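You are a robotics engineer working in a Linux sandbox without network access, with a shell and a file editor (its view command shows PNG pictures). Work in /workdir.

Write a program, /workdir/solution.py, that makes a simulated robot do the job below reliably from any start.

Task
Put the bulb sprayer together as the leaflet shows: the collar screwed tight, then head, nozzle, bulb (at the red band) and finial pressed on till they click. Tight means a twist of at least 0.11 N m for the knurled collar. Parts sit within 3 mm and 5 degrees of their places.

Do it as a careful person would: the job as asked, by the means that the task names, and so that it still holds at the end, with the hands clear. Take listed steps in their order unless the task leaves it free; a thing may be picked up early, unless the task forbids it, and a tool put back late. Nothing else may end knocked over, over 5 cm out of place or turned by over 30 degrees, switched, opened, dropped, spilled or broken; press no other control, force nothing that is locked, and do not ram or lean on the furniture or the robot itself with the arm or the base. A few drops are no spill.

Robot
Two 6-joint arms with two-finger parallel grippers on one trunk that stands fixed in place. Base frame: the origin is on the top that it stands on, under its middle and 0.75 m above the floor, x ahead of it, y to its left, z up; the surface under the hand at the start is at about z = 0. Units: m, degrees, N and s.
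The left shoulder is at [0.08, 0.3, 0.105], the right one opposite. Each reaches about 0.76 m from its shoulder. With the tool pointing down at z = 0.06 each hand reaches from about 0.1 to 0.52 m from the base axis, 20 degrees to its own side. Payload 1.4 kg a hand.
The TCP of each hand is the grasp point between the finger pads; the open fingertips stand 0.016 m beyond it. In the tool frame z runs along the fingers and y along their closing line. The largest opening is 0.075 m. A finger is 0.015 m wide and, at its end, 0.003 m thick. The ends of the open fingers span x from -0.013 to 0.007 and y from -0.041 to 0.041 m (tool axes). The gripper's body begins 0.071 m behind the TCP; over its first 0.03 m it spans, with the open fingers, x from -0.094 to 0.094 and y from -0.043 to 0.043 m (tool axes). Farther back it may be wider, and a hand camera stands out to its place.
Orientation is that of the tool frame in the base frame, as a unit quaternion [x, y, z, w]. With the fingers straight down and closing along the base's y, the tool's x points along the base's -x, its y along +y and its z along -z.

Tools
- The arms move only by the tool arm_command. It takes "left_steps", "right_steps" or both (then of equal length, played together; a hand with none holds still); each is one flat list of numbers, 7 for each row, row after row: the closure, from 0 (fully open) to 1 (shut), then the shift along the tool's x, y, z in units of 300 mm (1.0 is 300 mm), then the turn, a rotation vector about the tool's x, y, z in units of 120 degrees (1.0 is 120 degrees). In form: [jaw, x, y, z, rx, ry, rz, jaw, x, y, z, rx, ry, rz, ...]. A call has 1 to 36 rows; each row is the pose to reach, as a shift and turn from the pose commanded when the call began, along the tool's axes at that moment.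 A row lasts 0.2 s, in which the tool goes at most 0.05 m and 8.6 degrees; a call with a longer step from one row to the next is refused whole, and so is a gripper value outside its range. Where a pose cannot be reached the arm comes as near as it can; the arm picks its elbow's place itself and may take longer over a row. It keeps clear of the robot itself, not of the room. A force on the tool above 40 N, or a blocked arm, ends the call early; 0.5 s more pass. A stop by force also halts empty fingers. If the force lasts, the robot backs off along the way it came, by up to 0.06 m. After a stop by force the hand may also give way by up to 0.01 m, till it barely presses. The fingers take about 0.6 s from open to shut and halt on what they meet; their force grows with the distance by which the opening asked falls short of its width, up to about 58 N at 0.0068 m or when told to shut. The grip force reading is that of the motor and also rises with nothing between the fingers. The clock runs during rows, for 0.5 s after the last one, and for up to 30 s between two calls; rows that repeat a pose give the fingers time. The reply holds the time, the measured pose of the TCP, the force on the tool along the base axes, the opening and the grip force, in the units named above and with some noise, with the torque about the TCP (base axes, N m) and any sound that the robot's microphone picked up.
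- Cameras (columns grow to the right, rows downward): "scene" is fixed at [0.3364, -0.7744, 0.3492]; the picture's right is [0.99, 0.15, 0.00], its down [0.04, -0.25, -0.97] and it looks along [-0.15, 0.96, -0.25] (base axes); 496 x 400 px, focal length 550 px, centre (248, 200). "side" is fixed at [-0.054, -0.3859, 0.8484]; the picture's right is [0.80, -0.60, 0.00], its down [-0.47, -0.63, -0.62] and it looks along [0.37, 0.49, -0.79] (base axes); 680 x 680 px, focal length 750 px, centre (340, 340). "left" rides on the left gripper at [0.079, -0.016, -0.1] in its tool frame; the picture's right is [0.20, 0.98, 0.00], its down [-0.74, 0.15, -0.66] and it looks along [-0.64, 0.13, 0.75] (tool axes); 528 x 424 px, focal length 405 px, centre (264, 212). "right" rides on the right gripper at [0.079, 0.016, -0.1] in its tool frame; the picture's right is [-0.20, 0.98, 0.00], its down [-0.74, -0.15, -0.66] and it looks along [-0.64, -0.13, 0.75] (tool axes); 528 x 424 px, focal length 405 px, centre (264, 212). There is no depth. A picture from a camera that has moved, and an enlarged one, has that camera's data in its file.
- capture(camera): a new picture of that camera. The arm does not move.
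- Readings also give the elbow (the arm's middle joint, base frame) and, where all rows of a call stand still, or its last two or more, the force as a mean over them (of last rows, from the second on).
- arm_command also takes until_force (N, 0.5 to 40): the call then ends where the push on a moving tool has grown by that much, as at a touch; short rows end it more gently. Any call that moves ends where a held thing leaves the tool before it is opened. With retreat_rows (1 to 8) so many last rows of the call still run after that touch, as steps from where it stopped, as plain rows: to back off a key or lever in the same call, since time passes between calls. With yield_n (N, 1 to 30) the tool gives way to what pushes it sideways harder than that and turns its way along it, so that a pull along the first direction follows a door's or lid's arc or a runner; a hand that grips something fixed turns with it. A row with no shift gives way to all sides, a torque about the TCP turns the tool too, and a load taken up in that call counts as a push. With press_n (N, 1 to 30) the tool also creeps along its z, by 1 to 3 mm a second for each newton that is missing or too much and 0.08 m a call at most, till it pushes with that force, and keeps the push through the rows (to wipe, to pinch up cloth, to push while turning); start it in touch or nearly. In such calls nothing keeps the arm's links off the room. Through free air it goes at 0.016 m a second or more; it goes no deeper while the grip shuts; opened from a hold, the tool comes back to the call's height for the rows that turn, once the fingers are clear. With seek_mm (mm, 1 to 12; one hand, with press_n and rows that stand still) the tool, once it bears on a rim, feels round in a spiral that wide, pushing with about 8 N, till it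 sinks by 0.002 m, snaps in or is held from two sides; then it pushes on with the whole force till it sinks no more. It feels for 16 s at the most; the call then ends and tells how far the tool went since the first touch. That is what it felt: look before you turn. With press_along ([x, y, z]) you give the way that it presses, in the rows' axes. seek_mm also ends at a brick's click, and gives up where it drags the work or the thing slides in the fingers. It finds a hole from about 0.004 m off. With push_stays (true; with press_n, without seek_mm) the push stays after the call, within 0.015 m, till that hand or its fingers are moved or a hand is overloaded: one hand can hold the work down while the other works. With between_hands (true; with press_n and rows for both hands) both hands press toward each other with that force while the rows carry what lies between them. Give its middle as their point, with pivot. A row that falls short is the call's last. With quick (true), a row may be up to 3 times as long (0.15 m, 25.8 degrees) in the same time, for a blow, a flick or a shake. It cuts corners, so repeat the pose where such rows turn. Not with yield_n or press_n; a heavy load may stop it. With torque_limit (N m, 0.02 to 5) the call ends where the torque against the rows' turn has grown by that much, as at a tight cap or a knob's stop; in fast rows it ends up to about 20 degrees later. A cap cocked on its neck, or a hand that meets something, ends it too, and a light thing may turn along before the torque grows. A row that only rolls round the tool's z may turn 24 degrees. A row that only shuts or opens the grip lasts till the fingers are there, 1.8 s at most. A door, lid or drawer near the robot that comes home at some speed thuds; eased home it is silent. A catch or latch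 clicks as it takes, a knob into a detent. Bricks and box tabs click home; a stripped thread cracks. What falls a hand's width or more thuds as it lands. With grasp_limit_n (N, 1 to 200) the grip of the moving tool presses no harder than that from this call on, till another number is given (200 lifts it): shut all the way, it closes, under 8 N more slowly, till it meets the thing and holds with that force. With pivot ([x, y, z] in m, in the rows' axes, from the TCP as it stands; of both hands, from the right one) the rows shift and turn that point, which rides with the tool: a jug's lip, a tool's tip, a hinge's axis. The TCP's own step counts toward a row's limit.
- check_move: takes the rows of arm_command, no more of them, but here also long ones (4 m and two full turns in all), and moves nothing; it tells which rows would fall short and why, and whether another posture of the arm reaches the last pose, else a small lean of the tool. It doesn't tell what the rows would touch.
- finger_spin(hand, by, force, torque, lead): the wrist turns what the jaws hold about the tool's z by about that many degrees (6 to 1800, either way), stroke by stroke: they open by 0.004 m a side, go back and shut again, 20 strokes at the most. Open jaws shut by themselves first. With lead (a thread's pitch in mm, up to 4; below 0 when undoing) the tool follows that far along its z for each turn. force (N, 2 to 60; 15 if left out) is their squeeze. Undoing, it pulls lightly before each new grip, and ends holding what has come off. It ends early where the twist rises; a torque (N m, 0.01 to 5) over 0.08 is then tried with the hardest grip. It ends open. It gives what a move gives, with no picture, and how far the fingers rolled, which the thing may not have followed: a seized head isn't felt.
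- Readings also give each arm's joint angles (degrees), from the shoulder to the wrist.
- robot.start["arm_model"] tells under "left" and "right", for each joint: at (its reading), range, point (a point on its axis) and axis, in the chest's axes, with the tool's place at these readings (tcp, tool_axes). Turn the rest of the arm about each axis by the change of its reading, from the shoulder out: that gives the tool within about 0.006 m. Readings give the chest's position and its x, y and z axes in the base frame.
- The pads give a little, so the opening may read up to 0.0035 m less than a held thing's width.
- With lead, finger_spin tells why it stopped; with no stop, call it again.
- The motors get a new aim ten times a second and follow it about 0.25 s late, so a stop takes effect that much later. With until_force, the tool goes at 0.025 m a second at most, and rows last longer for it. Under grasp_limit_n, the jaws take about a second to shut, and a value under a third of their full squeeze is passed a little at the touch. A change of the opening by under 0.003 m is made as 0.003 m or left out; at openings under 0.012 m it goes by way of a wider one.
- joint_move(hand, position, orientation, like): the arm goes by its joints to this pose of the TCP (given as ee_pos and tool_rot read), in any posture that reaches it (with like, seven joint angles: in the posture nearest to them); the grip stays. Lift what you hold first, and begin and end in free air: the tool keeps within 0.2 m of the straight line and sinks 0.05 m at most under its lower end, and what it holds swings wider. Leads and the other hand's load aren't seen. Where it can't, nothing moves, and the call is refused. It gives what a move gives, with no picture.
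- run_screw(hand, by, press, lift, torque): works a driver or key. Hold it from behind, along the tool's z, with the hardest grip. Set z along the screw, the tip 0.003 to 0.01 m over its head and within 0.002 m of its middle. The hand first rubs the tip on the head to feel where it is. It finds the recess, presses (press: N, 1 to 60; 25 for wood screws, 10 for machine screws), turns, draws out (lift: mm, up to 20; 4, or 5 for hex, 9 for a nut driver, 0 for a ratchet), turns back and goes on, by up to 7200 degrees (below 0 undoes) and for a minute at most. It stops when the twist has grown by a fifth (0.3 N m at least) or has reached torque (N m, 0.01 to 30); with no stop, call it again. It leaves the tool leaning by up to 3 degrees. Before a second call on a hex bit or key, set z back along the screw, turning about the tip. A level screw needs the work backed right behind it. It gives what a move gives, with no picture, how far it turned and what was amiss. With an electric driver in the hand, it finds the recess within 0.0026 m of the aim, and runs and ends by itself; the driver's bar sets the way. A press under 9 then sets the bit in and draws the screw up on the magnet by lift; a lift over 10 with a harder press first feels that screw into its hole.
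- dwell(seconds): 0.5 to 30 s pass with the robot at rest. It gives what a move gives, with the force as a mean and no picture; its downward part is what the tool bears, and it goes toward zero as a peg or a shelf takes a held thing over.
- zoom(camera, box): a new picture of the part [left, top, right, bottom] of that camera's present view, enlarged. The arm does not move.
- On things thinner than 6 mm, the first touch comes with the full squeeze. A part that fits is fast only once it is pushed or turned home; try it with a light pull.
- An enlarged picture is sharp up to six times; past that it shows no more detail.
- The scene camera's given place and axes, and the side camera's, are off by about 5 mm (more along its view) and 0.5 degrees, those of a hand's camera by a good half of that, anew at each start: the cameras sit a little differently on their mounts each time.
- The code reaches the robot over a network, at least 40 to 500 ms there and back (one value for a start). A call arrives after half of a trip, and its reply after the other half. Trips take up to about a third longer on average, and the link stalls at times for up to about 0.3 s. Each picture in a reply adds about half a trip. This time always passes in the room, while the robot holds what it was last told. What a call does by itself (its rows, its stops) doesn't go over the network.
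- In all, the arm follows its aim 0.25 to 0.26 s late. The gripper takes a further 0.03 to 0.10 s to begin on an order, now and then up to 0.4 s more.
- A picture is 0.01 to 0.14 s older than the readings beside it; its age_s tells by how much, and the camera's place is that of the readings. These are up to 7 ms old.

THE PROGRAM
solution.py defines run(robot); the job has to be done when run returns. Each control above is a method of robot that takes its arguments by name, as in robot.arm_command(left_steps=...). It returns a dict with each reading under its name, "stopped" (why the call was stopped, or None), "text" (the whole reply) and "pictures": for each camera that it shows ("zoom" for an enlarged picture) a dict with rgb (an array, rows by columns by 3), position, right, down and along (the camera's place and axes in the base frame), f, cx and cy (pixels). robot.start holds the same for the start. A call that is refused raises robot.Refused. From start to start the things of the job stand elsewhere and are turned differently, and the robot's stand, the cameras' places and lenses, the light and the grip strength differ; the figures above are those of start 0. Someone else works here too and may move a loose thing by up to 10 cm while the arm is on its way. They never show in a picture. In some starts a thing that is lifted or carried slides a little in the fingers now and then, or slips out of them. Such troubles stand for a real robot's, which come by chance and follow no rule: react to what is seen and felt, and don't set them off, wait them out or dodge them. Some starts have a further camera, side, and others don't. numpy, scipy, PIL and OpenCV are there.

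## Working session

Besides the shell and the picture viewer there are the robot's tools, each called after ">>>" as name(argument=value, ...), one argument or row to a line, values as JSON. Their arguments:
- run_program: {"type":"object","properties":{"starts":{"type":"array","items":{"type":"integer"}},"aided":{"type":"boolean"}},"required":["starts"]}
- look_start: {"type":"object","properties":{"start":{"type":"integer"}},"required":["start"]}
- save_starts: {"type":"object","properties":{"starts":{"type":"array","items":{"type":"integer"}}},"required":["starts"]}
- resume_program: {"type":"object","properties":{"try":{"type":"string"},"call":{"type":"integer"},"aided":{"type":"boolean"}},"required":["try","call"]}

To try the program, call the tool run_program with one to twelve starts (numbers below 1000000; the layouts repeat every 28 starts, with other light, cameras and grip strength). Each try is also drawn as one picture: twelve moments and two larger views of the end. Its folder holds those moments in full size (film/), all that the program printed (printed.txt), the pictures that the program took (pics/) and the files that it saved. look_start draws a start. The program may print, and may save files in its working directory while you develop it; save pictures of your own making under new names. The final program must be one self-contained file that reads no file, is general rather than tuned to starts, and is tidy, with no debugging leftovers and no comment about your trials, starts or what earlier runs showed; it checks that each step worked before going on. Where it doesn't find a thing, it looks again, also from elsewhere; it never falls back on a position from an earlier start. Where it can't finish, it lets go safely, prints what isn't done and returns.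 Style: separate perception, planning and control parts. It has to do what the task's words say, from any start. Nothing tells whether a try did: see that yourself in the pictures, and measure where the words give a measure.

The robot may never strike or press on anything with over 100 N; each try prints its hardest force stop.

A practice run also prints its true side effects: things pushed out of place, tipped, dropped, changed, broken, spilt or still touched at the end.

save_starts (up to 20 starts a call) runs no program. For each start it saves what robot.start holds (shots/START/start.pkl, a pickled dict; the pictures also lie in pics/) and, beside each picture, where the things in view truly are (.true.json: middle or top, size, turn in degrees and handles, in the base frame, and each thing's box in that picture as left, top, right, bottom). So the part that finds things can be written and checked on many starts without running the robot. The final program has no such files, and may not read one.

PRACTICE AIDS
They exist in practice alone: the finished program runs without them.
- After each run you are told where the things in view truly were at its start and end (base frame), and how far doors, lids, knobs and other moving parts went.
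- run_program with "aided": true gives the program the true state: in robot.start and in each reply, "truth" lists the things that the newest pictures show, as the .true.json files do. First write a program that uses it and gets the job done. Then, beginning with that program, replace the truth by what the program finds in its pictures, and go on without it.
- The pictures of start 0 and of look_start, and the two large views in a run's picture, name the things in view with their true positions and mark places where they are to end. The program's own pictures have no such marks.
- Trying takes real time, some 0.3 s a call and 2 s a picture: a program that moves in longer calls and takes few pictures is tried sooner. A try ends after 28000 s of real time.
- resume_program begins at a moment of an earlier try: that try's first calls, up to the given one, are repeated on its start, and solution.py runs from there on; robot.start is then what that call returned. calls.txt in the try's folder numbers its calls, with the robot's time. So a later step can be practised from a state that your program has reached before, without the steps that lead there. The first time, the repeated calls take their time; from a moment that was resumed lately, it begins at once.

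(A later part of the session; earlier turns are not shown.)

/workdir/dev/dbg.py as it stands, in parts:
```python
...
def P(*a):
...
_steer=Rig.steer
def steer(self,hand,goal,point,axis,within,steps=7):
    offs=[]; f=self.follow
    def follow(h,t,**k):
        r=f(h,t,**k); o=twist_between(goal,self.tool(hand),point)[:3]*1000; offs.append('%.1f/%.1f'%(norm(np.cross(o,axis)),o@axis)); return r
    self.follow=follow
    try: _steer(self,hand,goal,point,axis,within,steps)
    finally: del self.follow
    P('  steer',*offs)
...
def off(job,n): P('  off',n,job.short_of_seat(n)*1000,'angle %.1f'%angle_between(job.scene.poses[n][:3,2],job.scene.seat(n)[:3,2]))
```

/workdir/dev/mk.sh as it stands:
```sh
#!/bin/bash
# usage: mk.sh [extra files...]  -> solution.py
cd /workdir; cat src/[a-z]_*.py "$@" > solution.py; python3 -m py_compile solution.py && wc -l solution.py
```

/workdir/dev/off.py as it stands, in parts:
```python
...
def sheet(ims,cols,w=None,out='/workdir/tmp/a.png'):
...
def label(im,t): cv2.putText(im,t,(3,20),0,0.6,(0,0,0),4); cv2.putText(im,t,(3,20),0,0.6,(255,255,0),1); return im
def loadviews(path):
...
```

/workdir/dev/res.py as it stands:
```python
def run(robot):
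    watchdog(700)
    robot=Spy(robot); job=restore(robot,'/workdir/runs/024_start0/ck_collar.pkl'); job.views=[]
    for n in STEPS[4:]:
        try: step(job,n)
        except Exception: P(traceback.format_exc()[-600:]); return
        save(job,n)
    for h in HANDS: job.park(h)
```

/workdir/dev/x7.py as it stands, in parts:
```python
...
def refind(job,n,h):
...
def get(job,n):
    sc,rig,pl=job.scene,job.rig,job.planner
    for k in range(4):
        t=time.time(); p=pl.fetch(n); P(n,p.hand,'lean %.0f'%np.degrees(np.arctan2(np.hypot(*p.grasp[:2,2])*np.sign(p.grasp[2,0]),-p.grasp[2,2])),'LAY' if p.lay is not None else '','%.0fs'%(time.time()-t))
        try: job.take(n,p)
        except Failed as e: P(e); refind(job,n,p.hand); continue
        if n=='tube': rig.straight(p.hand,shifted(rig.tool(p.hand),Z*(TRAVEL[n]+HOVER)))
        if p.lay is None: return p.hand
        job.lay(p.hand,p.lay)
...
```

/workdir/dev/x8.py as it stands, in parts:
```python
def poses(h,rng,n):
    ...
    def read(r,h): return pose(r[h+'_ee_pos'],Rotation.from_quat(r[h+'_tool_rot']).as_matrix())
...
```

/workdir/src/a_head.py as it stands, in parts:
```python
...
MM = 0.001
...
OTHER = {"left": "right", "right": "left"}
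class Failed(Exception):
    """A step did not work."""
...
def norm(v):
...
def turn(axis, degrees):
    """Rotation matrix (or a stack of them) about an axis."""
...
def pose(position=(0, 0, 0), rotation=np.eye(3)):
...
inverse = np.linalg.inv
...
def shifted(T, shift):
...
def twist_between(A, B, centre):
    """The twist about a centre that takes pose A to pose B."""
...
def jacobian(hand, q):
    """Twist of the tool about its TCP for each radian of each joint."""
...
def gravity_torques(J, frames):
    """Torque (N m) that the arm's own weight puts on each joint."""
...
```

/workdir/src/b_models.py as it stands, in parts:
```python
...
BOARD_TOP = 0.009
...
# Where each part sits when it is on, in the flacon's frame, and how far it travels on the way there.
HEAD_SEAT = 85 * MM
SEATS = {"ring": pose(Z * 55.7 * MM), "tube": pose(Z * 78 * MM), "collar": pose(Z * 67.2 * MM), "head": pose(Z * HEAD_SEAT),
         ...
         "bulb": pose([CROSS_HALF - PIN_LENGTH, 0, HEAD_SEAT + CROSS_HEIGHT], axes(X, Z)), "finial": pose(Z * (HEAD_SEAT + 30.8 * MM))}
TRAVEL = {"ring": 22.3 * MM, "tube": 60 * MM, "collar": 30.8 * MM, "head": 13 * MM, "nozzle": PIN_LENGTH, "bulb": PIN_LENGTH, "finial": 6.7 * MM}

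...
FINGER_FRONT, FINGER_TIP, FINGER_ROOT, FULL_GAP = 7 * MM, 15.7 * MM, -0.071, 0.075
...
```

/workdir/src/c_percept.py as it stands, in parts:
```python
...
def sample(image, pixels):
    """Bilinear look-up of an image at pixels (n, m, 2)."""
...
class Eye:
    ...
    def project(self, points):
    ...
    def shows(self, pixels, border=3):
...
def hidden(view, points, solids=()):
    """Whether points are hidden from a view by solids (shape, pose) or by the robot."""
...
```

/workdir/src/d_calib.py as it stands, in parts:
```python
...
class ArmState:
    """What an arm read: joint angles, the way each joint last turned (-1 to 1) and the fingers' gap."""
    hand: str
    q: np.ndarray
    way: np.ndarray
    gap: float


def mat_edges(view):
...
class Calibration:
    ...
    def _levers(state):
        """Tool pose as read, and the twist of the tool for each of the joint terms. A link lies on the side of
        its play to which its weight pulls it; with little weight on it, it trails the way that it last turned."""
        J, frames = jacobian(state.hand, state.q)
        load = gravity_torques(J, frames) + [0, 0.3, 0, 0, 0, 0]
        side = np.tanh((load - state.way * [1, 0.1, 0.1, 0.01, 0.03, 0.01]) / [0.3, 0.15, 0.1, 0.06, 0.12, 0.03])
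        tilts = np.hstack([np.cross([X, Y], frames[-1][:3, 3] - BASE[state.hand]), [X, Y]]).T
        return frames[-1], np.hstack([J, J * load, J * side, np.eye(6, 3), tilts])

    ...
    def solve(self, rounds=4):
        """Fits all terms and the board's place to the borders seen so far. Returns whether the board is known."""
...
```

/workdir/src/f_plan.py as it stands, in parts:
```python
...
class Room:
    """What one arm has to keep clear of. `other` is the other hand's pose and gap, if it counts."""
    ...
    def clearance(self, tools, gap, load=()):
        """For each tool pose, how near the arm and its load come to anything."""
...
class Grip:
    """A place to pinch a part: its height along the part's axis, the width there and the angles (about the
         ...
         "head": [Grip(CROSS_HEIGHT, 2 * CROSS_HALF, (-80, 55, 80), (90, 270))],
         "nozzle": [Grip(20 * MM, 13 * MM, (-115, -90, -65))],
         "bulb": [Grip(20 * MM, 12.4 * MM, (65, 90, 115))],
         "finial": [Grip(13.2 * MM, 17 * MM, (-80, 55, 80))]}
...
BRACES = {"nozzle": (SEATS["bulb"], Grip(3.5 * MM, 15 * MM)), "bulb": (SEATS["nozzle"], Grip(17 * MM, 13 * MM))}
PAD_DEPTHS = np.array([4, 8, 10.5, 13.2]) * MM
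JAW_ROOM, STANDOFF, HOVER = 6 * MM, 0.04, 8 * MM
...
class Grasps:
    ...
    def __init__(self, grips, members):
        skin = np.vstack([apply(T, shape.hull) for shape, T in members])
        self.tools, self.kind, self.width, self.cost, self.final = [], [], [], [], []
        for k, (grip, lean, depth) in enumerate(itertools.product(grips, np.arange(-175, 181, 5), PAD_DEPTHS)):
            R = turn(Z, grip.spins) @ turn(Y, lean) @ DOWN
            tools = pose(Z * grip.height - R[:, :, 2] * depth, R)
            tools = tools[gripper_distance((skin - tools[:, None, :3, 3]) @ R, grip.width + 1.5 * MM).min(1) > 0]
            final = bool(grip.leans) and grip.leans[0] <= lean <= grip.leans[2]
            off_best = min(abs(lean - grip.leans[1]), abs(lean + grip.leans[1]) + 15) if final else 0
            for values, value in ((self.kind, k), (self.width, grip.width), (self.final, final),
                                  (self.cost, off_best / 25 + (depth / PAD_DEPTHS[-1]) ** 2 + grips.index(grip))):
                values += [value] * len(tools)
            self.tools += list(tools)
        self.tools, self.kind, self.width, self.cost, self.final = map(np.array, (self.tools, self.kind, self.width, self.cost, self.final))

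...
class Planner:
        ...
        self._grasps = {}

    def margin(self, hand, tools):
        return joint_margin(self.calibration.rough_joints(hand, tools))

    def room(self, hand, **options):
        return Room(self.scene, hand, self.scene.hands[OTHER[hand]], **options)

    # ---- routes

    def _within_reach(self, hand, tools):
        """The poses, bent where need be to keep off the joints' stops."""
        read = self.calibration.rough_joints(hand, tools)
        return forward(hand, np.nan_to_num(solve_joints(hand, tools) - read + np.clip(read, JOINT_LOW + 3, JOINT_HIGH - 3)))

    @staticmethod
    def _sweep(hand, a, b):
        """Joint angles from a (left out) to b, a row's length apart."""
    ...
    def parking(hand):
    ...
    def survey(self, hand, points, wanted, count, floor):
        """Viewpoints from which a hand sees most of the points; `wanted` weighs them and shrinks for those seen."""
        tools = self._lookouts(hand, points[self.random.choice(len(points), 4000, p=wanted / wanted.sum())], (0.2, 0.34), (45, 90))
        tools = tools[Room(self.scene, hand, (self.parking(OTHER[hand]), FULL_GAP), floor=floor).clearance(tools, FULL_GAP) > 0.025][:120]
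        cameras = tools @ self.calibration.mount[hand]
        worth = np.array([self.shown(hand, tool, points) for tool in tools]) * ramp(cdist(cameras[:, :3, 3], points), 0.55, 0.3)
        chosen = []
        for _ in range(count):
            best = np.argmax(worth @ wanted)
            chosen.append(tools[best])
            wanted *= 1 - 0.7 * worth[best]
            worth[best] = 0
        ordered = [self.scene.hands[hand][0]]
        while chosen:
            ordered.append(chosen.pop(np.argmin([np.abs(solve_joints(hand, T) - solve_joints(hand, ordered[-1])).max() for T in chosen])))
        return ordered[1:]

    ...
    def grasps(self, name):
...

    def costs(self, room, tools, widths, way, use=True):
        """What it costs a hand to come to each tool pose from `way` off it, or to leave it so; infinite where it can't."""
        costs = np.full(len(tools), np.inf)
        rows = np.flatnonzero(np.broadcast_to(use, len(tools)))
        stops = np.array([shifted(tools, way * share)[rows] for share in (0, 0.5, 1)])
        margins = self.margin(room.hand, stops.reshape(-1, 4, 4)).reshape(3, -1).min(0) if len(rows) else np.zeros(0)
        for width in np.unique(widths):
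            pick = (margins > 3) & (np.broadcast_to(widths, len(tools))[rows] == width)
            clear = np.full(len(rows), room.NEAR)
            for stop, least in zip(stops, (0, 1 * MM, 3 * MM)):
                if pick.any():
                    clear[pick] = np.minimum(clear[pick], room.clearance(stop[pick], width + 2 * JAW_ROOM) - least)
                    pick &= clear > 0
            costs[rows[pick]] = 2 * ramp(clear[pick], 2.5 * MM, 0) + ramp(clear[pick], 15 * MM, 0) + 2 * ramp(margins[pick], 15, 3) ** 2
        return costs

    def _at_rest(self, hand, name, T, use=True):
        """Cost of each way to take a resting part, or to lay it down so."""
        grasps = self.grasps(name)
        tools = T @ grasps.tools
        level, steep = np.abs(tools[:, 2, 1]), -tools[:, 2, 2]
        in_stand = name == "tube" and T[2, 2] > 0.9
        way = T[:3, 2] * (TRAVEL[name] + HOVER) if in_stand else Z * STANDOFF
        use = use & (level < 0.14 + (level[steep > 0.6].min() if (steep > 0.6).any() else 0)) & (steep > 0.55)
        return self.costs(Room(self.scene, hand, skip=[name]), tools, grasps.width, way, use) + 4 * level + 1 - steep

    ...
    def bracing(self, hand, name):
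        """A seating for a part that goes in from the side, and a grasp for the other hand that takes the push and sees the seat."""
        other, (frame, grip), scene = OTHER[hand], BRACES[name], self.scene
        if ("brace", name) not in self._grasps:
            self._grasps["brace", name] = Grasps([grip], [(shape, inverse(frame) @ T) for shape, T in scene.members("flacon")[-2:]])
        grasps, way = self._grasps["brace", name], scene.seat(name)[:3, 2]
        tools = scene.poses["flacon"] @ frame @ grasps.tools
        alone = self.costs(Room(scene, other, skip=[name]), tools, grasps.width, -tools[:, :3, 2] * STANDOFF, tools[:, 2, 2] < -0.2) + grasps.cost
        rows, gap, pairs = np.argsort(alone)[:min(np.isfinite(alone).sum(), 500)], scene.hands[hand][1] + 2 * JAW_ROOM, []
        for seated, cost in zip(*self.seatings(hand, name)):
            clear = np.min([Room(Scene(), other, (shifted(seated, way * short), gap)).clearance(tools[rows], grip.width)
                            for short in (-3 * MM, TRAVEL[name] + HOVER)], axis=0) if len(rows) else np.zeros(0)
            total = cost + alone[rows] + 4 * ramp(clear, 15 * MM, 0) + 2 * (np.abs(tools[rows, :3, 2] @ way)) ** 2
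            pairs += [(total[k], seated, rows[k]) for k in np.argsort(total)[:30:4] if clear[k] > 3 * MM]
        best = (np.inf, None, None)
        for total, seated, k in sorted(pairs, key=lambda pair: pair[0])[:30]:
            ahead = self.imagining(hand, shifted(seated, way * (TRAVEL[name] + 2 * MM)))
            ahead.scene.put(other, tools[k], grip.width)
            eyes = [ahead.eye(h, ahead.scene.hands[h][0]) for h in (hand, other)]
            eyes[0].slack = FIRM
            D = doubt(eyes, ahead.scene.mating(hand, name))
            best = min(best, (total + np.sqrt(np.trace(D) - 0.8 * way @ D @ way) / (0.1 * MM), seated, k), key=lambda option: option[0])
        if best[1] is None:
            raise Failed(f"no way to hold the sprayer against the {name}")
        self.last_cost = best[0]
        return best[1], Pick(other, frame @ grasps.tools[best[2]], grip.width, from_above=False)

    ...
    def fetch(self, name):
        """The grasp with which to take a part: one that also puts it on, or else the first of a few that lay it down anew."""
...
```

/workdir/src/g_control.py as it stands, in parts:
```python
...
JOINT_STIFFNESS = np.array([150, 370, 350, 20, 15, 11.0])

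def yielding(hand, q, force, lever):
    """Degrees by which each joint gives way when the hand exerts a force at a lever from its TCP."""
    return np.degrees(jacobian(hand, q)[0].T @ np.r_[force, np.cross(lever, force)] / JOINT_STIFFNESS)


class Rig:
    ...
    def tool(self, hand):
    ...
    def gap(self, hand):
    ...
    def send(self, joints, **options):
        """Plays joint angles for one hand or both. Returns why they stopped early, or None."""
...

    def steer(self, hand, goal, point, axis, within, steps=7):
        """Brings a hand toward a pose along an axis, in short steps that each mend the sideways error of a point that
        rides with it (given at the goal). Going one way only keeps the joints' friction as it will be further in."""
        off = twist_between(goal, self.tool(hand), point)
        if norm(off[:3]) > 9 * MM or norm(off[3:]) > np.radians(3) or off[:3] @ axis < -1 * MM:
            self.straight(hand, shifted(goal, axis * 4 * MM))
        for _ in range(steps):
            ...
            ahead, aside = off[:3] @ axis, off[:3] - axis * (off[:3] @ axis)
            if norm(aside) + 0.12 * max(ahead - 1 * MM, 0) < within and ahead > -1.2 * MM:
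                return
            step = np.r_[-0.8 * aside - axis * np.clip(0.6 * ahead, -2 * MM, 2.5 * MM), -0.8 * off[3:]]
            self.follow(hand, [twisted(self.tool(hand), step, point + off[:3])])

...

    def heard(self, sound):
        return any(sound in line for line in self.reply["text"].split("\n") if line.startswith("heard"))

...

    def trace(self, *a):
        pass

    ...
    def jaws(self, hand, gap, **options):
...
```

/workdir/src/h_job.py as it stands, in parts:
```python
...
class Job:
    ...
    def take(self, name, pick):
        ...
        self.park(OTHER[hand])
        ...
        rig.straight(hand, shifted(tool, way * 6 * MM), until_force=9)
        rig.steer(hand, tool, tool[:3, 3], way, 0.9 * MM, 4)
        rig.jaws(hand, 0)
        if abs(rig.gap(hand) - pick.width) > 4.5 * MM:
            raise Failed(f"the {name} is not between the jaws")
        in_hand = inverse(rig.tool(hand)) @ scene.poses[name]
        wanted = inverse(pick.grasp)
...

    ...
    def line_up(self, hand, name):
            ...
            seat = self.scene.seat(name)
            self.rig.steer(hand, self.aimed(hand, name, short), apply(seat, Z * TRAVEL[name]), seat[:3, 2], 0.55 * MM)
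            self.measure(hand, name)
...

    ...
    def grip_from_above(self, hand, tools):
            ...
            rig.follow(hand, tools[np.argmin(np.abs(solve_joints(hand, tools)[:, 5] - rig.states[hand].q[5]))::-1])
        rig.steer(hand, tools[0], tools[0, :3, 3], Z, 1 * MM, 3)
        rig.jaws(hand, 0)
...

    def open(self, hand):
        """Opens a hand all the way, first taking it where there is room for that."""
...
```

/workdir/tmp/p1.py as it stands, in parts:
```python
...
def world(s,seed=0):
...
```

View /workdir/tmp/a.png

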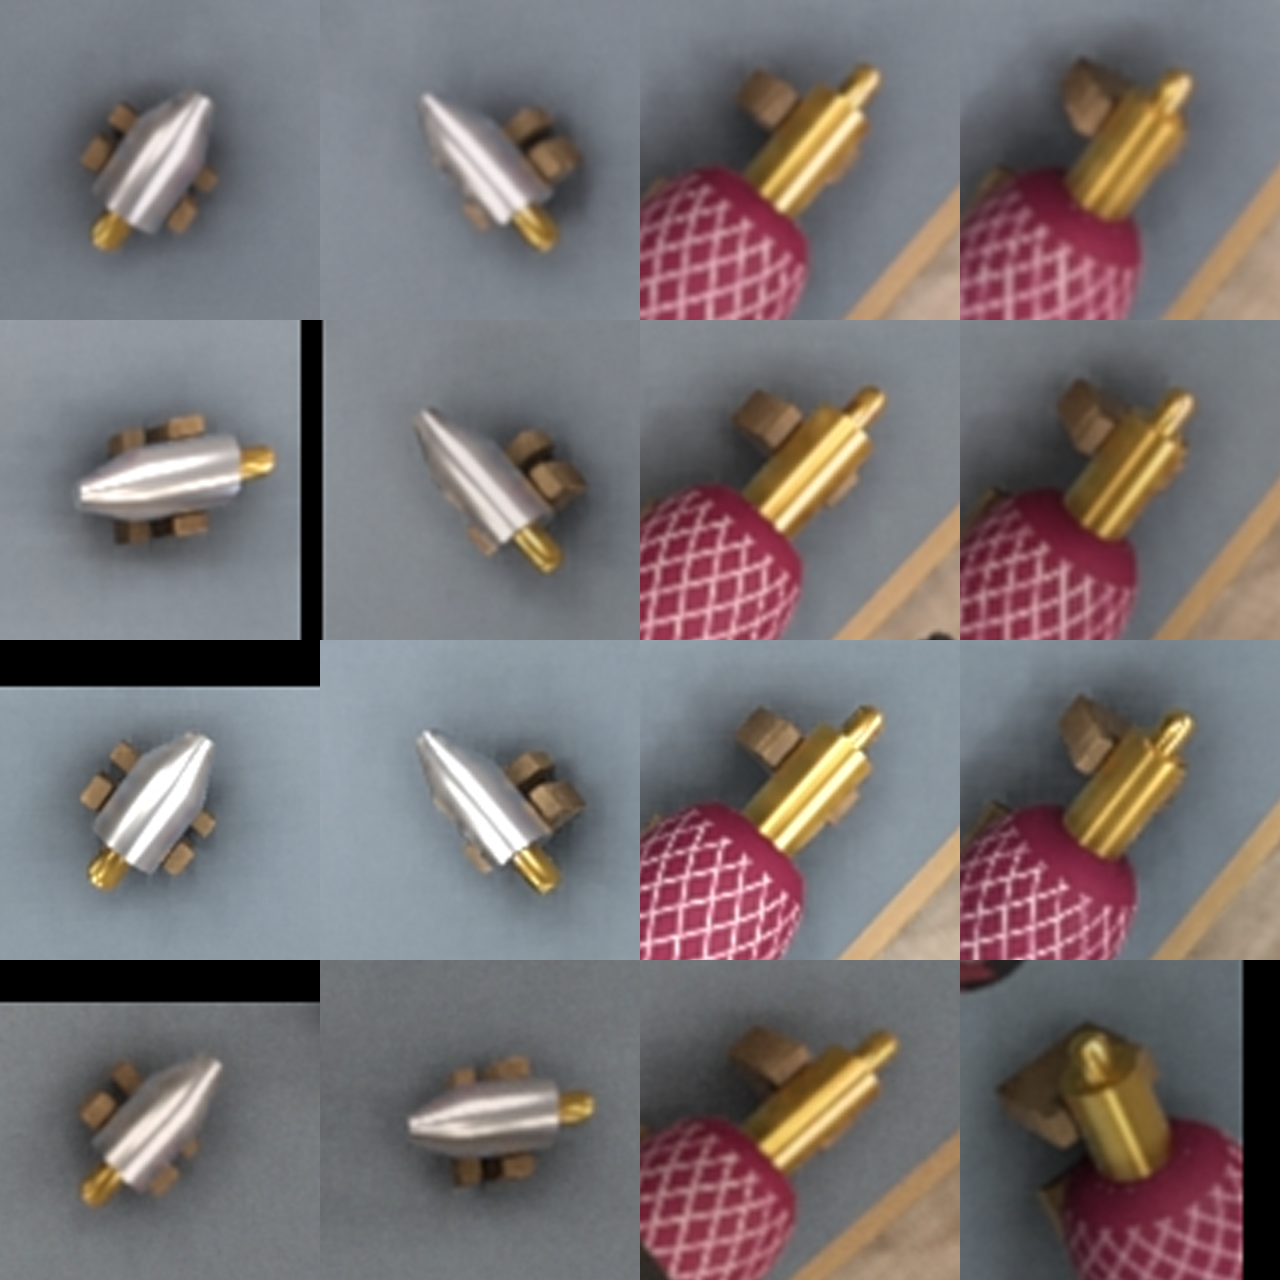

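View /workdir/tmp/b.png

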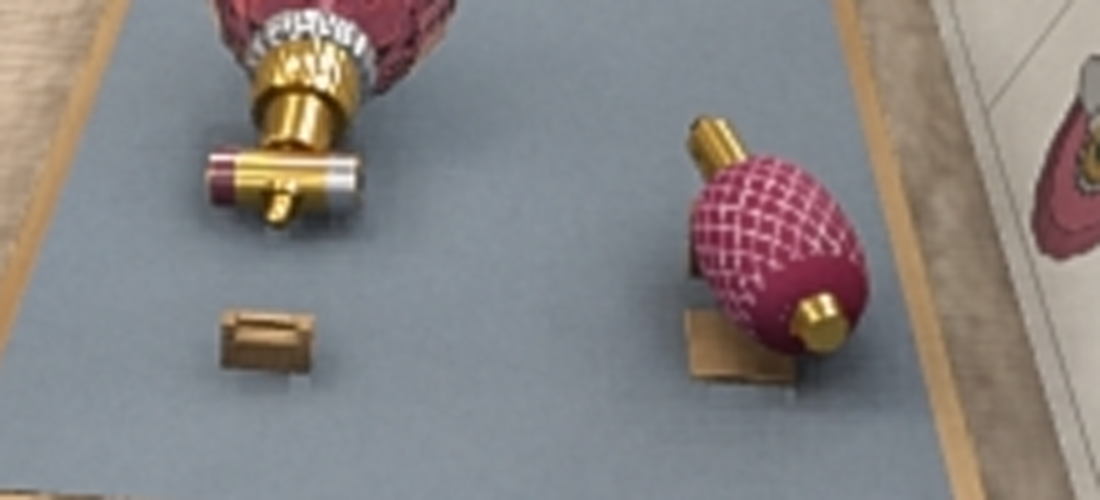

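```bash
cd /workdir; python3 - <<'E'
import re
def sub(f,a,b,n=1):
    s=open(f).read(); assert a in s,(f,a); open(f,'w').write(s.replace(a,b) if n==0 else s.replace(a,b,n))
sub('src/b_models.py','HEAD_SEAT = 85 * MM','HEAD_SEAT = 83.2 * MM')
sub('src/b_models.py','"head": 13 * MM','"head": 14.8 * MM')
sub('src/d_calib.py','''    """What an arm read: joint angles, the way each joint last turned (-1 to 1) and the fingers' gap."""''','''    """What an arm read: joint angles, the way each joint last turned (-1 to 1) and the fingers' gap;
    and the torque that a push puts on each joint."""''')
sub('src/d_calib.py','''    gap: float
''','''    gap: float
    load: np.ndarray = 0.0
''')
sub('src/d_calib.py','load = gravity_torques(J, frames) + [0, 0.3, 0, 0, 0, 0]','load = gravity_torques(J, frames) + [0, 0.3, 0, 0, 0, 0] + state.load')
sub('src/g_control.py','''def yielding(hand, q, force, lever):
    """Degrees by which each joint gives way when the hand exerts a force at a lever from its TCP."""
    return np.degrees(jacobian(hand, q)[0].T @ np.r_[force, np.cross(lever, force)] / JOINT_STIFFNESS)
''','''def efforts(hand, q, force, lever):
    """The joints' torques with which a hand exerts a force at a lever from its TCP."""
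    return jacobian(hand, q)[0].T @ np.r_[force, np.cross(lever, force)]


def yielding(hand, q, force, lever):
    """Degrees by which each joint gives way under those torques."""
    return np.degrees(efforts(hand, q, force, lever) / JOINT_STIFFNESS)
''')
s=open('src/g_control.py').read()
i=s.index('    def heard(self'); j=s.index('    def trace(self')
s=s[:i]+'''    def heard(self, *sounds):
        return any(sound in line for line in self.reply["text"].split("\\n") if line.startswith("heard") for sound in sounds)

    def _unload(self, commands):
        self.send({hand: np.linspace(command, self.states[hand].q, 5) for hand, command in commands.items()})

    def push(self, hand, way, point, most, brace=None):
        """Pushes ever harder along a line, up to a force or till a click is heard; a second hand may brace against it.
        The joints are soft, so each is commanded ahead by what it will yield, and what it still yields is mended."""
        ways = {hand: way, **({brace: -way} if brace else {})}
        first = {h: self.tool(h) for h in ways}
        commands = {h: self.states[h].q for h in ways}
        offs = dict.fromkeys(ways, np.zeros(6))
        force, idle, clicked = 0.0, self.force(hand) @ way, False
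        for _ in range(18):
            more, goals = np.clip(most - force, 1.5, 3.5), {}
            for h, along in ways.items():
                q, lever = self.states[h].q, first[h][:3, 3] - point
                shift = offs[h][:3] - way * (offs[h][:3] @ way) * (h == hand)
                mend = np.linalg.solve(jacobian(h, q)[0], np.r_[shift + np.cross(offs[h][3:], lever), offs[h][3:]])
                goals[h] = commands[h] + yielding(h, q, along * more, -lever) - np.clip(0.6 * np.degrees(mend), -3, 3)
            stopped = self.send({h: np.linspace(commands[h], goals[h], 3)[[0, 1, 2, 2, 2]] for h in ways})
            if stopped and stopped != "out of reach":
                raise Failed(f"the push was cut short: {stopped}")
            commands, clicked, force = goals, self.heard("click", "snap"), 0.5 * idle - self.force(hand) @ way
            for h, along in ways.items():
                self.states[h].load = -efforts(h, self.states[h].q, along * max(force - 2, 0), point - first[h][:3, 3])
                offs[h] = twist_between(first[h], self.calibration.tool(self.states[h]), point)
            strayed = any(norm(np.cross(off[:3], way)) > 6 * MM or norm(off[:3]) > 0.015 or norm(off[3:]) > np.radians(6) for off in offs.values())
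            self.trace(force, offs.values(), commands)
            if clicked or force > most - 1 or strayed or stopped:
                break
        self._unload(commands)
        return clicked

'''+s[j:]
open('src/g_control.py','w').write(s)
sub('src/f_plan.py','''         "nozzle": [Grip(20 * MM, 13 * MM, (-115, -90, -65))],
         "bulb": [Grip(20 * MM, 12.4 * MM, (65, 90, 115))],''','''         "nozzle": [Grip(22 * MM, 13 * MM, (-115, -90, -65)), Grip(24.5 * MM, 13 * MM, (-115, -90, -65))],
         "bulb": [Grip(21 * MM, 12.4 * MM, (65, 90, 115))],''')
sub('src/f_plan.py','''                    pick &= clear > 0
''','''                    pick &= clear > 0
            if pick.any():
                pick[pick] = room.clearance(stops[0][pick], width) > 0.2 * MM
''')
sub('src/f_plan.py','+ grips.index(grip))','+ 0.3 * grips.index(grip))')
sub('src/f_plan.py','PAD_DEPTHS = np.array([4, 8, 10.5, 13.2]) * MM','PAD_DEPTHS = np.array([4, 8, 10, 11.5, 13.2]) * MM')
sub('src/h_job.py','''        rig.steer(hand, tool, tool[:3, 3], way, 0.9 * MM, 4)
        rig.jaws(hand, 0)
        if abs(rig.gap(hand) - pick.width) > 4.5 * MM:
            raise Failed(f"the {name} is not between the jaws")
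''','''        for higher in (0, 1.5 * MM, 3 * MM):
            rig.steer(hand, shifted(tool, way * higher), tool[:3, 3], way, 0.9 * MM, 4)
            rig.jaws(hand, 0)
            spare = rig.gap(hand) - pick.width
            if abs(spare) < 4.5 * MM:
                break
            rig.jaws(hand, max(pick.width, rig.gap(hand)) + 2 * JAW_ROOM)
            if spare < 0 or higher > 2 * MM:
                raise Failed(f"the {name} is not between the jaws")
''')
E
cat > tmp/q.py <<'E'
exec(open('tmp/p1.py').read().split("if __name__")[0])
def lean(g): return round(np.degrees(np.arctan2(np.hypot(*g[:2,2])*np.sign(g[2,0]),-g[2,2])))
for s in (0,9,12,3,5,16):
  sc,pl=world(s); sc.poses['flacon']=pose([0.24,0.02,BOARD_TOP],turn(Z,190))
  for n in ['ring','tube','collar','head']: sc.poses.pop(n,0); sc.fitted.append(n)
  for n in ['nozzle','bulb']:
    t=time.time(); p=pl.fetch(n); h=inverse(p.grasp); print(s,n,p.hand,lean(p.grasp),'origin in tool',(h[:3,3]*1000).round(1),p.lay is None,'clr',Room(sc,p.hand,skip=[n]).clearance(sc.poses[n]@p.grasp,p.width)*1000,'%.1f'%(time.time()-t))
    sc.poses.pop(n); sc.fitted.append(n)
E
timeout 200 python3 tmp/q.py
```

```text
0 nozzle right -90 origin in tool [24.5  0.  10. ] True clr [0.8] 3.3
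0 bulb right 90 origin in tool [-21.    0.   13.2] True clr [0.5] 1.5
9 nozzle right -90 origin in tool [24.5  0.  10. ] True clr [0.8] 3.2
9 bulb right 90 origin in tool [-21.    0.   13.2] True clr [0.5] 1.4
12 nozzle right -90 origin in tool [24.5  0.  10. ] True clr [0.8] 3.4
12 bulb right 90 origin in tool [-21.    0.   13.2] True clr [0.5] 1.5
3 nozzle right -90 origin in tool [24.5  0.  10. ] True clr [0.8] 2.3
3 bulb right 90 origin in tool [-21.    0.   13.2] True clr [0.5] 1.1
5 nozzle right -90 origin in tool [24.5  0.  10. ] True clr [0.8] 2.3
5 bulb right 80 origin in tool [-20.7   0.   16.8] True clr [0.6281] 1.5
16 nozzle right -90 origin in tool [24.5  0.  10. ] True clr [0.8] 3.7
16 bulb right 90 origin in tool [-21.    0.   13.2] True clr [0.5] 1.5
```

```bash
cd /workdir; python3 - <<'E'
def sub(f,a,b,n=1):
    s=open(f).read(); assert a in s,(f,a); open(f,'w').write(s.replace(a,b) if n==0 else s.replace(a,b,n))
sub('src/h_job.py','for higher in (0, 1.5 * MM, 3 * MM):','for higher in np.array([0, 1.5, 3]) * MM - (1 * MM if name in BRACES else 0):')
sub('src/h_job.py','if spare < 0 or higher > 2 * MM:','if spare < 0 or higher > 1.9 * MM:')
sub('dev/res.py',"024_start0/ck_collar.pkl","026_start0/ck_front.pkl")
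sub('dev/res.py',"STEPS[4:]","STEPS[7:]")
sub('dev/x7.py',"except Failed as e: P(e); refind(job,n,p.hand); continue","except Failed as e: P(e); raise")
E
dev/mk.sh dev/dbg.py dev/x7.py dev/res.py
```

```text
1927 solution.py
```

>>> resume_program(
  try="026_start0",
  call=198,
  aided=true,
)

```text
start 0: the program ran to its end; ended at 357 s after 15 calls; force stops 0; side effects: at nozzle is still touched; picture: runs/027_start0/film.png
truly, at the start (base frame, m): cut glass flacon middle [0.268, 0.074, 0.048], turned -116.0 degrees; fluted neck ring middle [0.282, 0.304, 0.013], turned -62.0 degrees; dip tube middle [0.306, 0.242, 0.052], turned -89.0 degrees; knurled collar middle [0.318, 0.152, 0.017], turned -89.0 degrees; spray head middle [0.263, -0.111, 0.017], turned 100.0 degrees; spray nozzle middle [0.225, -0.191, 0.023], turned 167.0 degrees; netted bulb middle [0.335, -0.161, 0.029], turned 93.0 degrees; enamel finial middle [0.18, 0.274, 0.017], turned -1.0 degrees; sprayer leaflet middle [0.523, -0.052, 0.133], turned -88.0 degrees; sprayer kit board middle [0.266, 0.021, 0.036], turned -89.0 degrees
truly, at the end (base frame, m): cut glass flacon middle [0.232, 0.023, 0.048], turned -115.0 degrees; fluted neck ring middle [0.232, 0.023, 0.07], turned 145.0 degrees; dip tube middle [0.232, 0.023, 0.067], turned -120.0 degrees; knurled collar middle [0.232, 0.023, 0.084], turned -47.0 degrees; spray head middle [0.232, 0.023, 0.111], turned -178.0 degrees; spray nozzle middle [0.225, -0.191, 0.023], turned -172.0 degrees; netted bulb middle [0.335, -0.161, 0.029], turned 93.0 degrees; enamel finial middle [0.18, 0.274, 0.017], turned -2.0 degrees; sprayer kit board middle [0.266, 0.021, 0.036], turned -89.0 degrees; sprayer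 leaflet middle [0.523, -0.052, 0.133], turned -88.0 degrees
```

```bash
cd /workdir; cut -c1-330 runs/027_start0/log.txt
```

```text
nozzle right lean -90  4s
  fit022 nozzle d[0.7 0.1 0.3] a0.1 s0.81 c0.93 n103; views
  steer 1.7/3.3 0.8/1.6 0.4/-0.4
  steer 1.0/2.7 0.7/2.6
call last):
  File "solution.py", line 1924, in run
    try: step(job,n)
         ~~~~^^^^^^^
  File "solution.py", line 1909, in step
    h=get(job,n); job.present(h,n); job.line_up(h,n); off(job,n); job.enter(h,n); off(job,n); way=-sc.seat(n)[:3,2]
                  ~~~~~~~~~~~^^^^^
  File "solution.py", line 1690, in present
    seated, pick = planner.bracing(hand, name)
                   ~~~~~~~~~~~~~~~^^^^^^^^^^^^
  File "solution.py", line 1293, in bracing
    raise Failed(f"no way to hold the sprayer against the {name}")
<run_path>.Failed: no way to hold the sprayer against the nozzle
```

```bash
cd /workdir; cat > tmp/ed.py <<'E'
def sub(f,a,b,n=1):
    f='/workdir/'+f; s=open(f).read(); assert a in s,(f,a); open(f,'w').write(s.replace(a,b) if n==0 else s.replace(a,b,n))
def between(f,a,b,new):
    f='/workdir/'+f; s=open(f).read(); i=s.index(a); j=s.index(b,i) if b else len(s); open(f,'w').write(s[:i]+new+s[j:])
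E
python3 - <<'E'
exec(open('/workdir/tmp/ed.py').read())
sub('src/f_plan.py','def costs(self, room, tools, widths, way, use=True):','def costs(self, room, tools, widths, way, use=True, shut=True):')
sub('src/f_plan.py','''            if pick.any():
                pick[pick] = room''','''            if shut and pick.any():
                pick[pick] = room''')
sub('src/f_plan.py','tools[:, 2, 2] < -0.2) + grasps.cost','tools[:, 2, 2] < -0.2, False) + grasps.cost')
sub('src/g_control.py','def steer(self, hand, goal, point, axis, within, steps=7):','def steer(self, hand, goal, point, axis, within, short, steps=7):')
sub('src/g_control.py','if norm(aside) + 0.12 * max(ahead - 1 * MM, 0) < within and ahead > -1.2 * MM:','if norm(aside) < within and -1.2 * MM < ahead < short:')
sub('src/g_control.py','np.clip(0.6 * ahead, -2 * MM, 2.5 * MM)','np.clip(0.7 * ahead, -2 * MM, 2.5 * MM)')
sub('src/h_job.py','way, 0.9 * MM, 4)','way, 1.1 * MM, 0.9 * MM, 5)')
sub('src/h_job.py','seat[:3, 2], 0.55 * MM)','seat[:3, 2], 0.5 * MM, 2.5 * MM)')
sub('src/h_job.py','Z, 1 * MM, 3)','Z, 1 * MM, 2.5 * MM, 3)')
sub('dev/dbg.py','def steer(self,hand,goal,point,axis,within,steps=7):','def steer(self,hand,goal,point,axis,*a):')
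sub('dev/dbg.py','_steer(self,hand,goal,point,axis,within,steps)','_steer(self,hand,goal,point,axis,*a)')
sub('src/h_job.py','np.array([0, 1.5, 3]) * MM - (1 * MM if name in BRACES else 0)','np.array([0, 1.3, 2.6]) * MM')
E
dev/mk.sh dev/dbg.py dev/x7.py dev/res.py
```

```text
1927 solution.py
```

>>> resume_program(
  try="026_start0",
  call=198,
  aided=true,
)

```text
start 0: the program ran to its end; ended at 477 s after 98 calls; force stops 0; side effects: none; picture: runs/028_start0/film.png
truly, at the start (base frame, m): cut glass flacon middle [0.268, 0.074, 0.048], turned -116.0 degrees; fluted neck ring middle [0.282, 0.304, 0.013], turned -62.0 degrees; dip tube middle [0.306, 0.242, 0.052], turned -89.0 degrees; knurled collar middle [0.318, 0.152, 0.017], turned -89.0 degrees; spray head middle [0.263, -0.111, 0.017], turned 100.0 degrees; spray nozzle middle [0.225, -0.191, 0.023], turned 167.0 degrees; netted bulb middle [0.335, -0.161, 0.029], turned 93.0 degrees; enamel finial middle [0.18, 0.274, 0.017], turned -1.0 degrees; sprayer leaflet middle [0.523, -0.052, 0.133], turned -88.0 degrees; sprayer kit board middle [0.266, 0.021, 0.036], turned -89.0 degrees
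truly, at the end (base frame, m): cut glass flacon middle [0.233, 0.024, 0.048], turned -115.0 degrees; fluted neck ring middle [0.234, 0.024, 0.07], turned 146.0 degrees; dip tube middle [0.234, 0.024, 0.067], turned -120.0 degrees; knurled collar middle [0.233, 0.024, 0.084], turned -47.0 degrees; spray head middle [0.233, 0.024, 0.111], turned -178.0 degrees; spray nozzle middle [0.261, 0.025, 0.115], turned -88.0 degrees; netted bulb middle [0.181, 0.022, 0.115], turned 92.0 degrees; enamel finial middle [0.18, 0.274, 0.017], turned -1.0 degrees; sprayer kit board middle [0.266, 0.021, 0.036], turned -89.0 degrees; sprayer leaflet middle [0.523, -0.052, 0.133], turned -88.0 degrees
```

```bash
cd /workdir; cut -c1-330 runs/028_start0/log.txt
```

```text
nozzle right lean -90  4s
  fit022 nozzle d[0.7 0.2 0.3] a0.0 s0.82 c0.89 n103; views
  steer 1.1/2.6 0.7/0.8
  fit023 flacon d[-0.6 -1.3  0.7] a0.7 s0.51 c0.93 n428; views
  steer 0.6/4.8 0.6/2.4 0.7/-0.6
  fit024 nozzle d[ 0.2 -0.7  0.4] a0.1 s0.82 c0.59 n141; flacon d[0.2 0.5 0.5] a0.2 s0.70 c0.97 n240; views [-0.2  0.4  0.1]
  steer 0.8/6.0 0.4/4.4 0.9/2.2 0.3/-0.9
  fit025 nozzle d[-0.   0.1 -0. ] a0.1 s0.84 c0.57 n131; flacon d[-0.3  0.5  0.2] a0.1 s0.71 c0.96 n238; views [-0.3  0.5 -0.2]
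  off nozzle [-0.5  0.2 10.2] angle 0.6
   #227 384s arm_command {'until_force': 8} r F[ 6.3  3.  -0.5] T[0.0, 0.03, 0.03] gap11.2  
  off nozzle [0.2 0.  5.9] angle 1.8
  fit026 nozzle d[ 0.1  0.2 -0.1] a0.3 s0.86 c0.56 n98; flacon d[-0.7  0.2 -0. ] a0.2 s0.76 c0.95 n224; views [-0.8  0.1 -0.2]
  off nozzle [ 0.1 -0.   6.7] angle 2.0
  TRUTH flacon [232.  23.   9.] -116.0 0 nozzle [ 35.   0. 106.] y-90.0 t89; head [  0.   0. 102.] y-179.0 t0;
    push 1.9 [-1.7  0.5  0.1] [0.  0.1 0.2] lead [ 0.2  0.   0.   0.9 -2.  -0.1] F[ 5.  -2.   0.8] [0.6 0.4 0.1] [-0.2 -0.1  0.2] lead [-0.3  0.1 -0.2 -0.3  1.8 -0.1] F[-4.2 -3.2  4.4]
    push 6.2 [-3.2  1.5  0.6] [ 0.1 -0.3  0.4] lead [ 0.3  0.2  0.1  1.6 -3.9  0.1] F[ 9.4 -2.6 -1.4] [ 0.2  0.7 -0.8] [-0.1  0.1  0.3] lead [-0.6  0.1 -0.3 -0.7  3.5 -0.3] F[-8.2  4.2  2.4]
   #233 389s arm_command {} l F[-10.5  -0.9   4.6] T[-0.16, -0.01, 0.01] gap13.7 r F[12.7 -1.9  1. ] T[-0.02, 0.0, 0.03] gap11.2  heard: snap
    push 8.4 [-7.5  2.3  1. ] [0.2 0.3 1. ] lead [ 0.2  0.1  0.2  2.4 -5.5 -0.1] F[11.6 -3.8  1. ] [ 0.4  1.5 -0.7] [-0.2  0.1  0.8] lead [-0.8  0.1 -0.3 -1.1  5.4 -0.9] F[-10.2  -0.2   4.9]
CLICK True
  off nozzle [ 0.3 -0.1 -2.2] angle 1.7
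  TRUTH flacon [232.  24.   9.] -115.0 1 nozzle [ 28.   1. 106.] y-89.0 t89; head [  0.   0. 103.] y-178.0 t0;
  fit027 nozzle d[ 0.1 -0.   0. ] a0.7 s0.79 c0.53 n52; flacon d[-2.  -0.1  0.3] a0.1 s0.80 c0.93 n193; views [-2.  -0.2  0.4]
  off nozzle [ 0.1  0.  -0.1] angle 1.1
  TRUTH flacon [232.  24.   9.] -115.0 0 nozzle [ 28.   0. 106.] y-89.0 t90;
== checkpoint nozzle call 240 real 93s
bulb right lean 90  2s
  fit028 bulb d[ 0.9  1.4 -0.2] a0.1 s0.66 c0.95 n73; views
  steer 0.7/3.7 1.0/1.3 0.4/0.2
  steer
  steer 1.2/1.8 0.9/1.3 0.4/1.1 0.4/1.1 0.8/-1.6 2.3/-0.7
  fit029 flacon d[1.8 1.2 0.8] a1.0 s0.50 c0.94 n498; views
  steer 0.5/2.7 0.3/1.6 0.9/0.1
  fit030 bulb d[-0.9 -0.6  0.4] a0.4 s0.57 c0.86 n40; flacon d[ 1.6 -2.4 -0.2] a0.3 s0.81 c0.92 n159; views [ 0.6 -0.1  0.6]
  steer 2.2/0.7 0.1/1.2
  fit031 bulb d[ 0.5  0.3 -0.1] a0.9 s0.67 c0.94 n39; flacon d[-0.1  0.1 -0.1] a0.2 s0.81 c0.94 n181; views [ 0.  -0.  -0.1]
  off bulb [-0.1  0.2 11.3] angle 0.9
   #278 454s arm_command {'until_force': 8} r F[-5.6 -2.5 -1.7] T[-0.02, -0.06, -0.05] gap11.2  
  off bulb [-0.1  0.2  0.6] angle 1.0
  fit032 bulb d[ 0.9  0.6 -0.5] a0.8 s0.53 c0.93 n36; flacon d[ 0.1 -0.9 -0.2] a0.2 s0.84 c0.90 n129; views [-0.1 -0.8 -0.2]
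  off bulb [-0.3  1.6 -0.2] angle 0.4
  TRUTH flacon [233.  23.   9.] -115.0 0 bulb [-54.  -1. 106.] y92.0 t90; head [  0.   0. 102.] y-179.0 t0;
    push 4.7 [ 0.  -1.  -0.1] [0.  0.8 0.2] lead [ 0.  -0.4  0.3 -1.7  2.4  0.2] F[-7.5 -1.4 -2. ] [ 0.1 -0.5 -0.1] [-0.1 -0.3  0.2] lead [ 0.2 -0.  -0.2  1.4 -2.2 -0.2] F[ 6.9 -0.1  0.4]
    push 4.3 [ 1.4 -1.2  0.1] [ 0.2  0.2 -0.1] lead [-0.1 -0.3  0.  -2.8  4.5  0.3] F[-7.1  1.8 -1.7] [-0.5 -0.   0.1] [-0.1  0.1 -0.2] lead [ 0.6 -0.   0.   1.8 -4.1 -0.1] F[ 6.6 -2.   0. ]
    push 9.6 [ 0.9 -2.2 -0.7] [-0.4  0.7 -0.2] lead [-0.4 -0.4  0.3 -4.8  6.3  0.2] F[-12.4  -1.1  -4.1] [ 0.8 -1.4  0.4] [ 0.  -0.3 -0. ] lead [ 0.8 -0.2  0.3  2.4 -6.2 -0.1] F[7.7 1.5 0.1]
    push 4.2 [ 3.2 -1.9 -0. ] [-0.3  0.1 -0.8] lead [-0.5 -0.2 -0.  -6.3  8.2 -0. ] F[-7.1  3.4  1.7] [-1.9 -0.7 -0.2] [-0.2 -0.1 -0.6] lead [ 1.  -0.4  0.4  3.8 -8.3 -0.1] F[9.5 0.1 0.2]
    push 15.8 [ 0.8 -3.1 -1.9] [-0.4  1.  -0.3] lead [-0.8 -0.  -0.2 -7.6 10.  -0.2] F[-18.6   0.5  -0.8] [ 1.8 -1.7  0.7] [-0.1 -0.9  0.3] lead [  1.2  -0.3   0.4   4.5 -10.3   0. ] F[19.1 -2.7 -0.2]
   #287 463s arm_command {} l F[21.7 -1.6  0. ] T[-0.01, 0.03, -0.06] gap11.5 r F[-23.2  -2.1  -1.3] T[0.04, 0.0, 0.08] gap11.2  heard: snap
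    push 19.4 [ 0.5 -2.7 -2.5] [-0.4  0.9 -0.1] lead [-0.9 -0.2 -0.3 -9.  12.1 -0. ] F[-22.1  -3.5  -2. ] [ 2.4 -2.1  2.3] [-0.2 -1.5  0.4] lead [  1.3   0.2   0.3   5.3 -12.9   0.2] F[20.9 -1.  -0.2]
CLICK True
  off bulb [ 0.   0.2 -1.9] angle 0.6
  TRUTH flacon [233.  24.   9.] -115.0 0 bulb [-53.  -3. 106.] y92.0 t90; head [  0.   0. 103.] y-178.0 t0;
  fit033 bulb d[-0.2  0.2 -0.3] a0.8 s0.52 c0.92 n29; flacon d[ 0.9 -0.6  0.5] a0.6 s0.87 c0.92 n127; views [ 0.7 -0.2  0.3]
  off bulb [-0.8  1.  -0.9] angle 1.0
  TRUTH flacon [233.  24.   9.] -115.0 0 bulb [-52.  -2. 106.] y92.0 t90;
== checkpoint bulb call 294 real 193s
finial right lean 55  5s
no clear route for the right hand
      ~~~~^^^^^^^
  File "solution.py", line 1909, in step
    h=get(job,n); job.present(h,n); job.line_up(h,n); off(job,n); job.enter(h,n); off(job,n); way=-sc.seat(n)[:3,2]
  File "solution.py", line 1893, in get
    try: job.take(n,p)
         ~~~~~~~~^^^^^
  File "solution.py", line 1644, in take
    self.go(hand, shifted(scene.poses[name] @ pick.grasp, way * STANDOFF))
    ~~~~~~~^^^^^^^^^^^^^^^^^^^^^^^^^^^^^^^^^^^^^^^^^^^^^^^^^^^^^^^^^^^^^^^
  File "solution.py", line 1568, in go
    raise Failed(f"no clear route for the {hand} hand")
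<run_path>.Failed: no clear route for the right hand
```

```bash
cd /workdir; python3 - <<'E'
exec(open('/workdir/tmp/ed.py').read())
sub('src/f_plan.py','return self.costs(Room(self.scene, hand, skip=[name]), tools, grasps.width, way, use)','return self.costs(self._alone(hand, skip=[name]), tools, grasps.width, way, use)')
sub('src/f_plan.py','''    # ---- routes
''','''    def _alone(self, hand, **options):
        """An arm's room when the other one is parked."""
        return Room(self.scene, hand, (self.parking(OTHER[hand]), FULL_GAP), **options)

    # ---- routes
''')
sub('src/f_plan.py','Room(self.scene, hand, (self.parking(OTHER[hand]), FULL_GAP), floor=floor).clearance','self._alone(hand, floor=floor).clearance')
E
cat > tmp/q.py <<'E'
exec(open('dev/off.py').read())
ims=[]
for run in sorted(glob.glob('runs/*/survey.pkl')):
    if not ('024' in run or '013_start3' in run or '013_start22' in run): continue
    V=loadviews(run)[:16]
    g=np.stack(np.meshgrid(np.arange(0.47,-0.02,-0.0015),np.arange(0.47,-0.42,-0.0015),[0.017],indexing='ij'),-1)[:,:,0]
    S=[];W=[]
    for v in V:
        u=v.project(g); ok=v.shows(u); c=g[::6,::6].reshape(-1,3); hid=np.zeros(len(c),bool); m=v.shows(v.project(c)); hid[m]=hidden(v,c[m])
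        hid=cv2.resize(hid.reshape(g[::6,::6].shape[:2]).astype(np.uint8),g.shape[1::-1],interpolation=cv2.INTER_NEAREST)>0
        S.append(sample(v.rgb,u).astype(float)); W.append((ok&~hid)/norm(g-v.pose[:3,3])**2)
    S,W=np.array(S),np.array(W); im=((S*W[...,None]).sum(0)/(W.sum(0)[...,None]+1e-6)).astype(np.uint8)
    n=(W>0).sum(0); im[n==1]=im[n==1]//2
    ims.append(label(im.copy(),run[5:-11]))
sheet(ims,3)
E
timeout 300 python3 tmp/q.py
```

```text
(no output)
```

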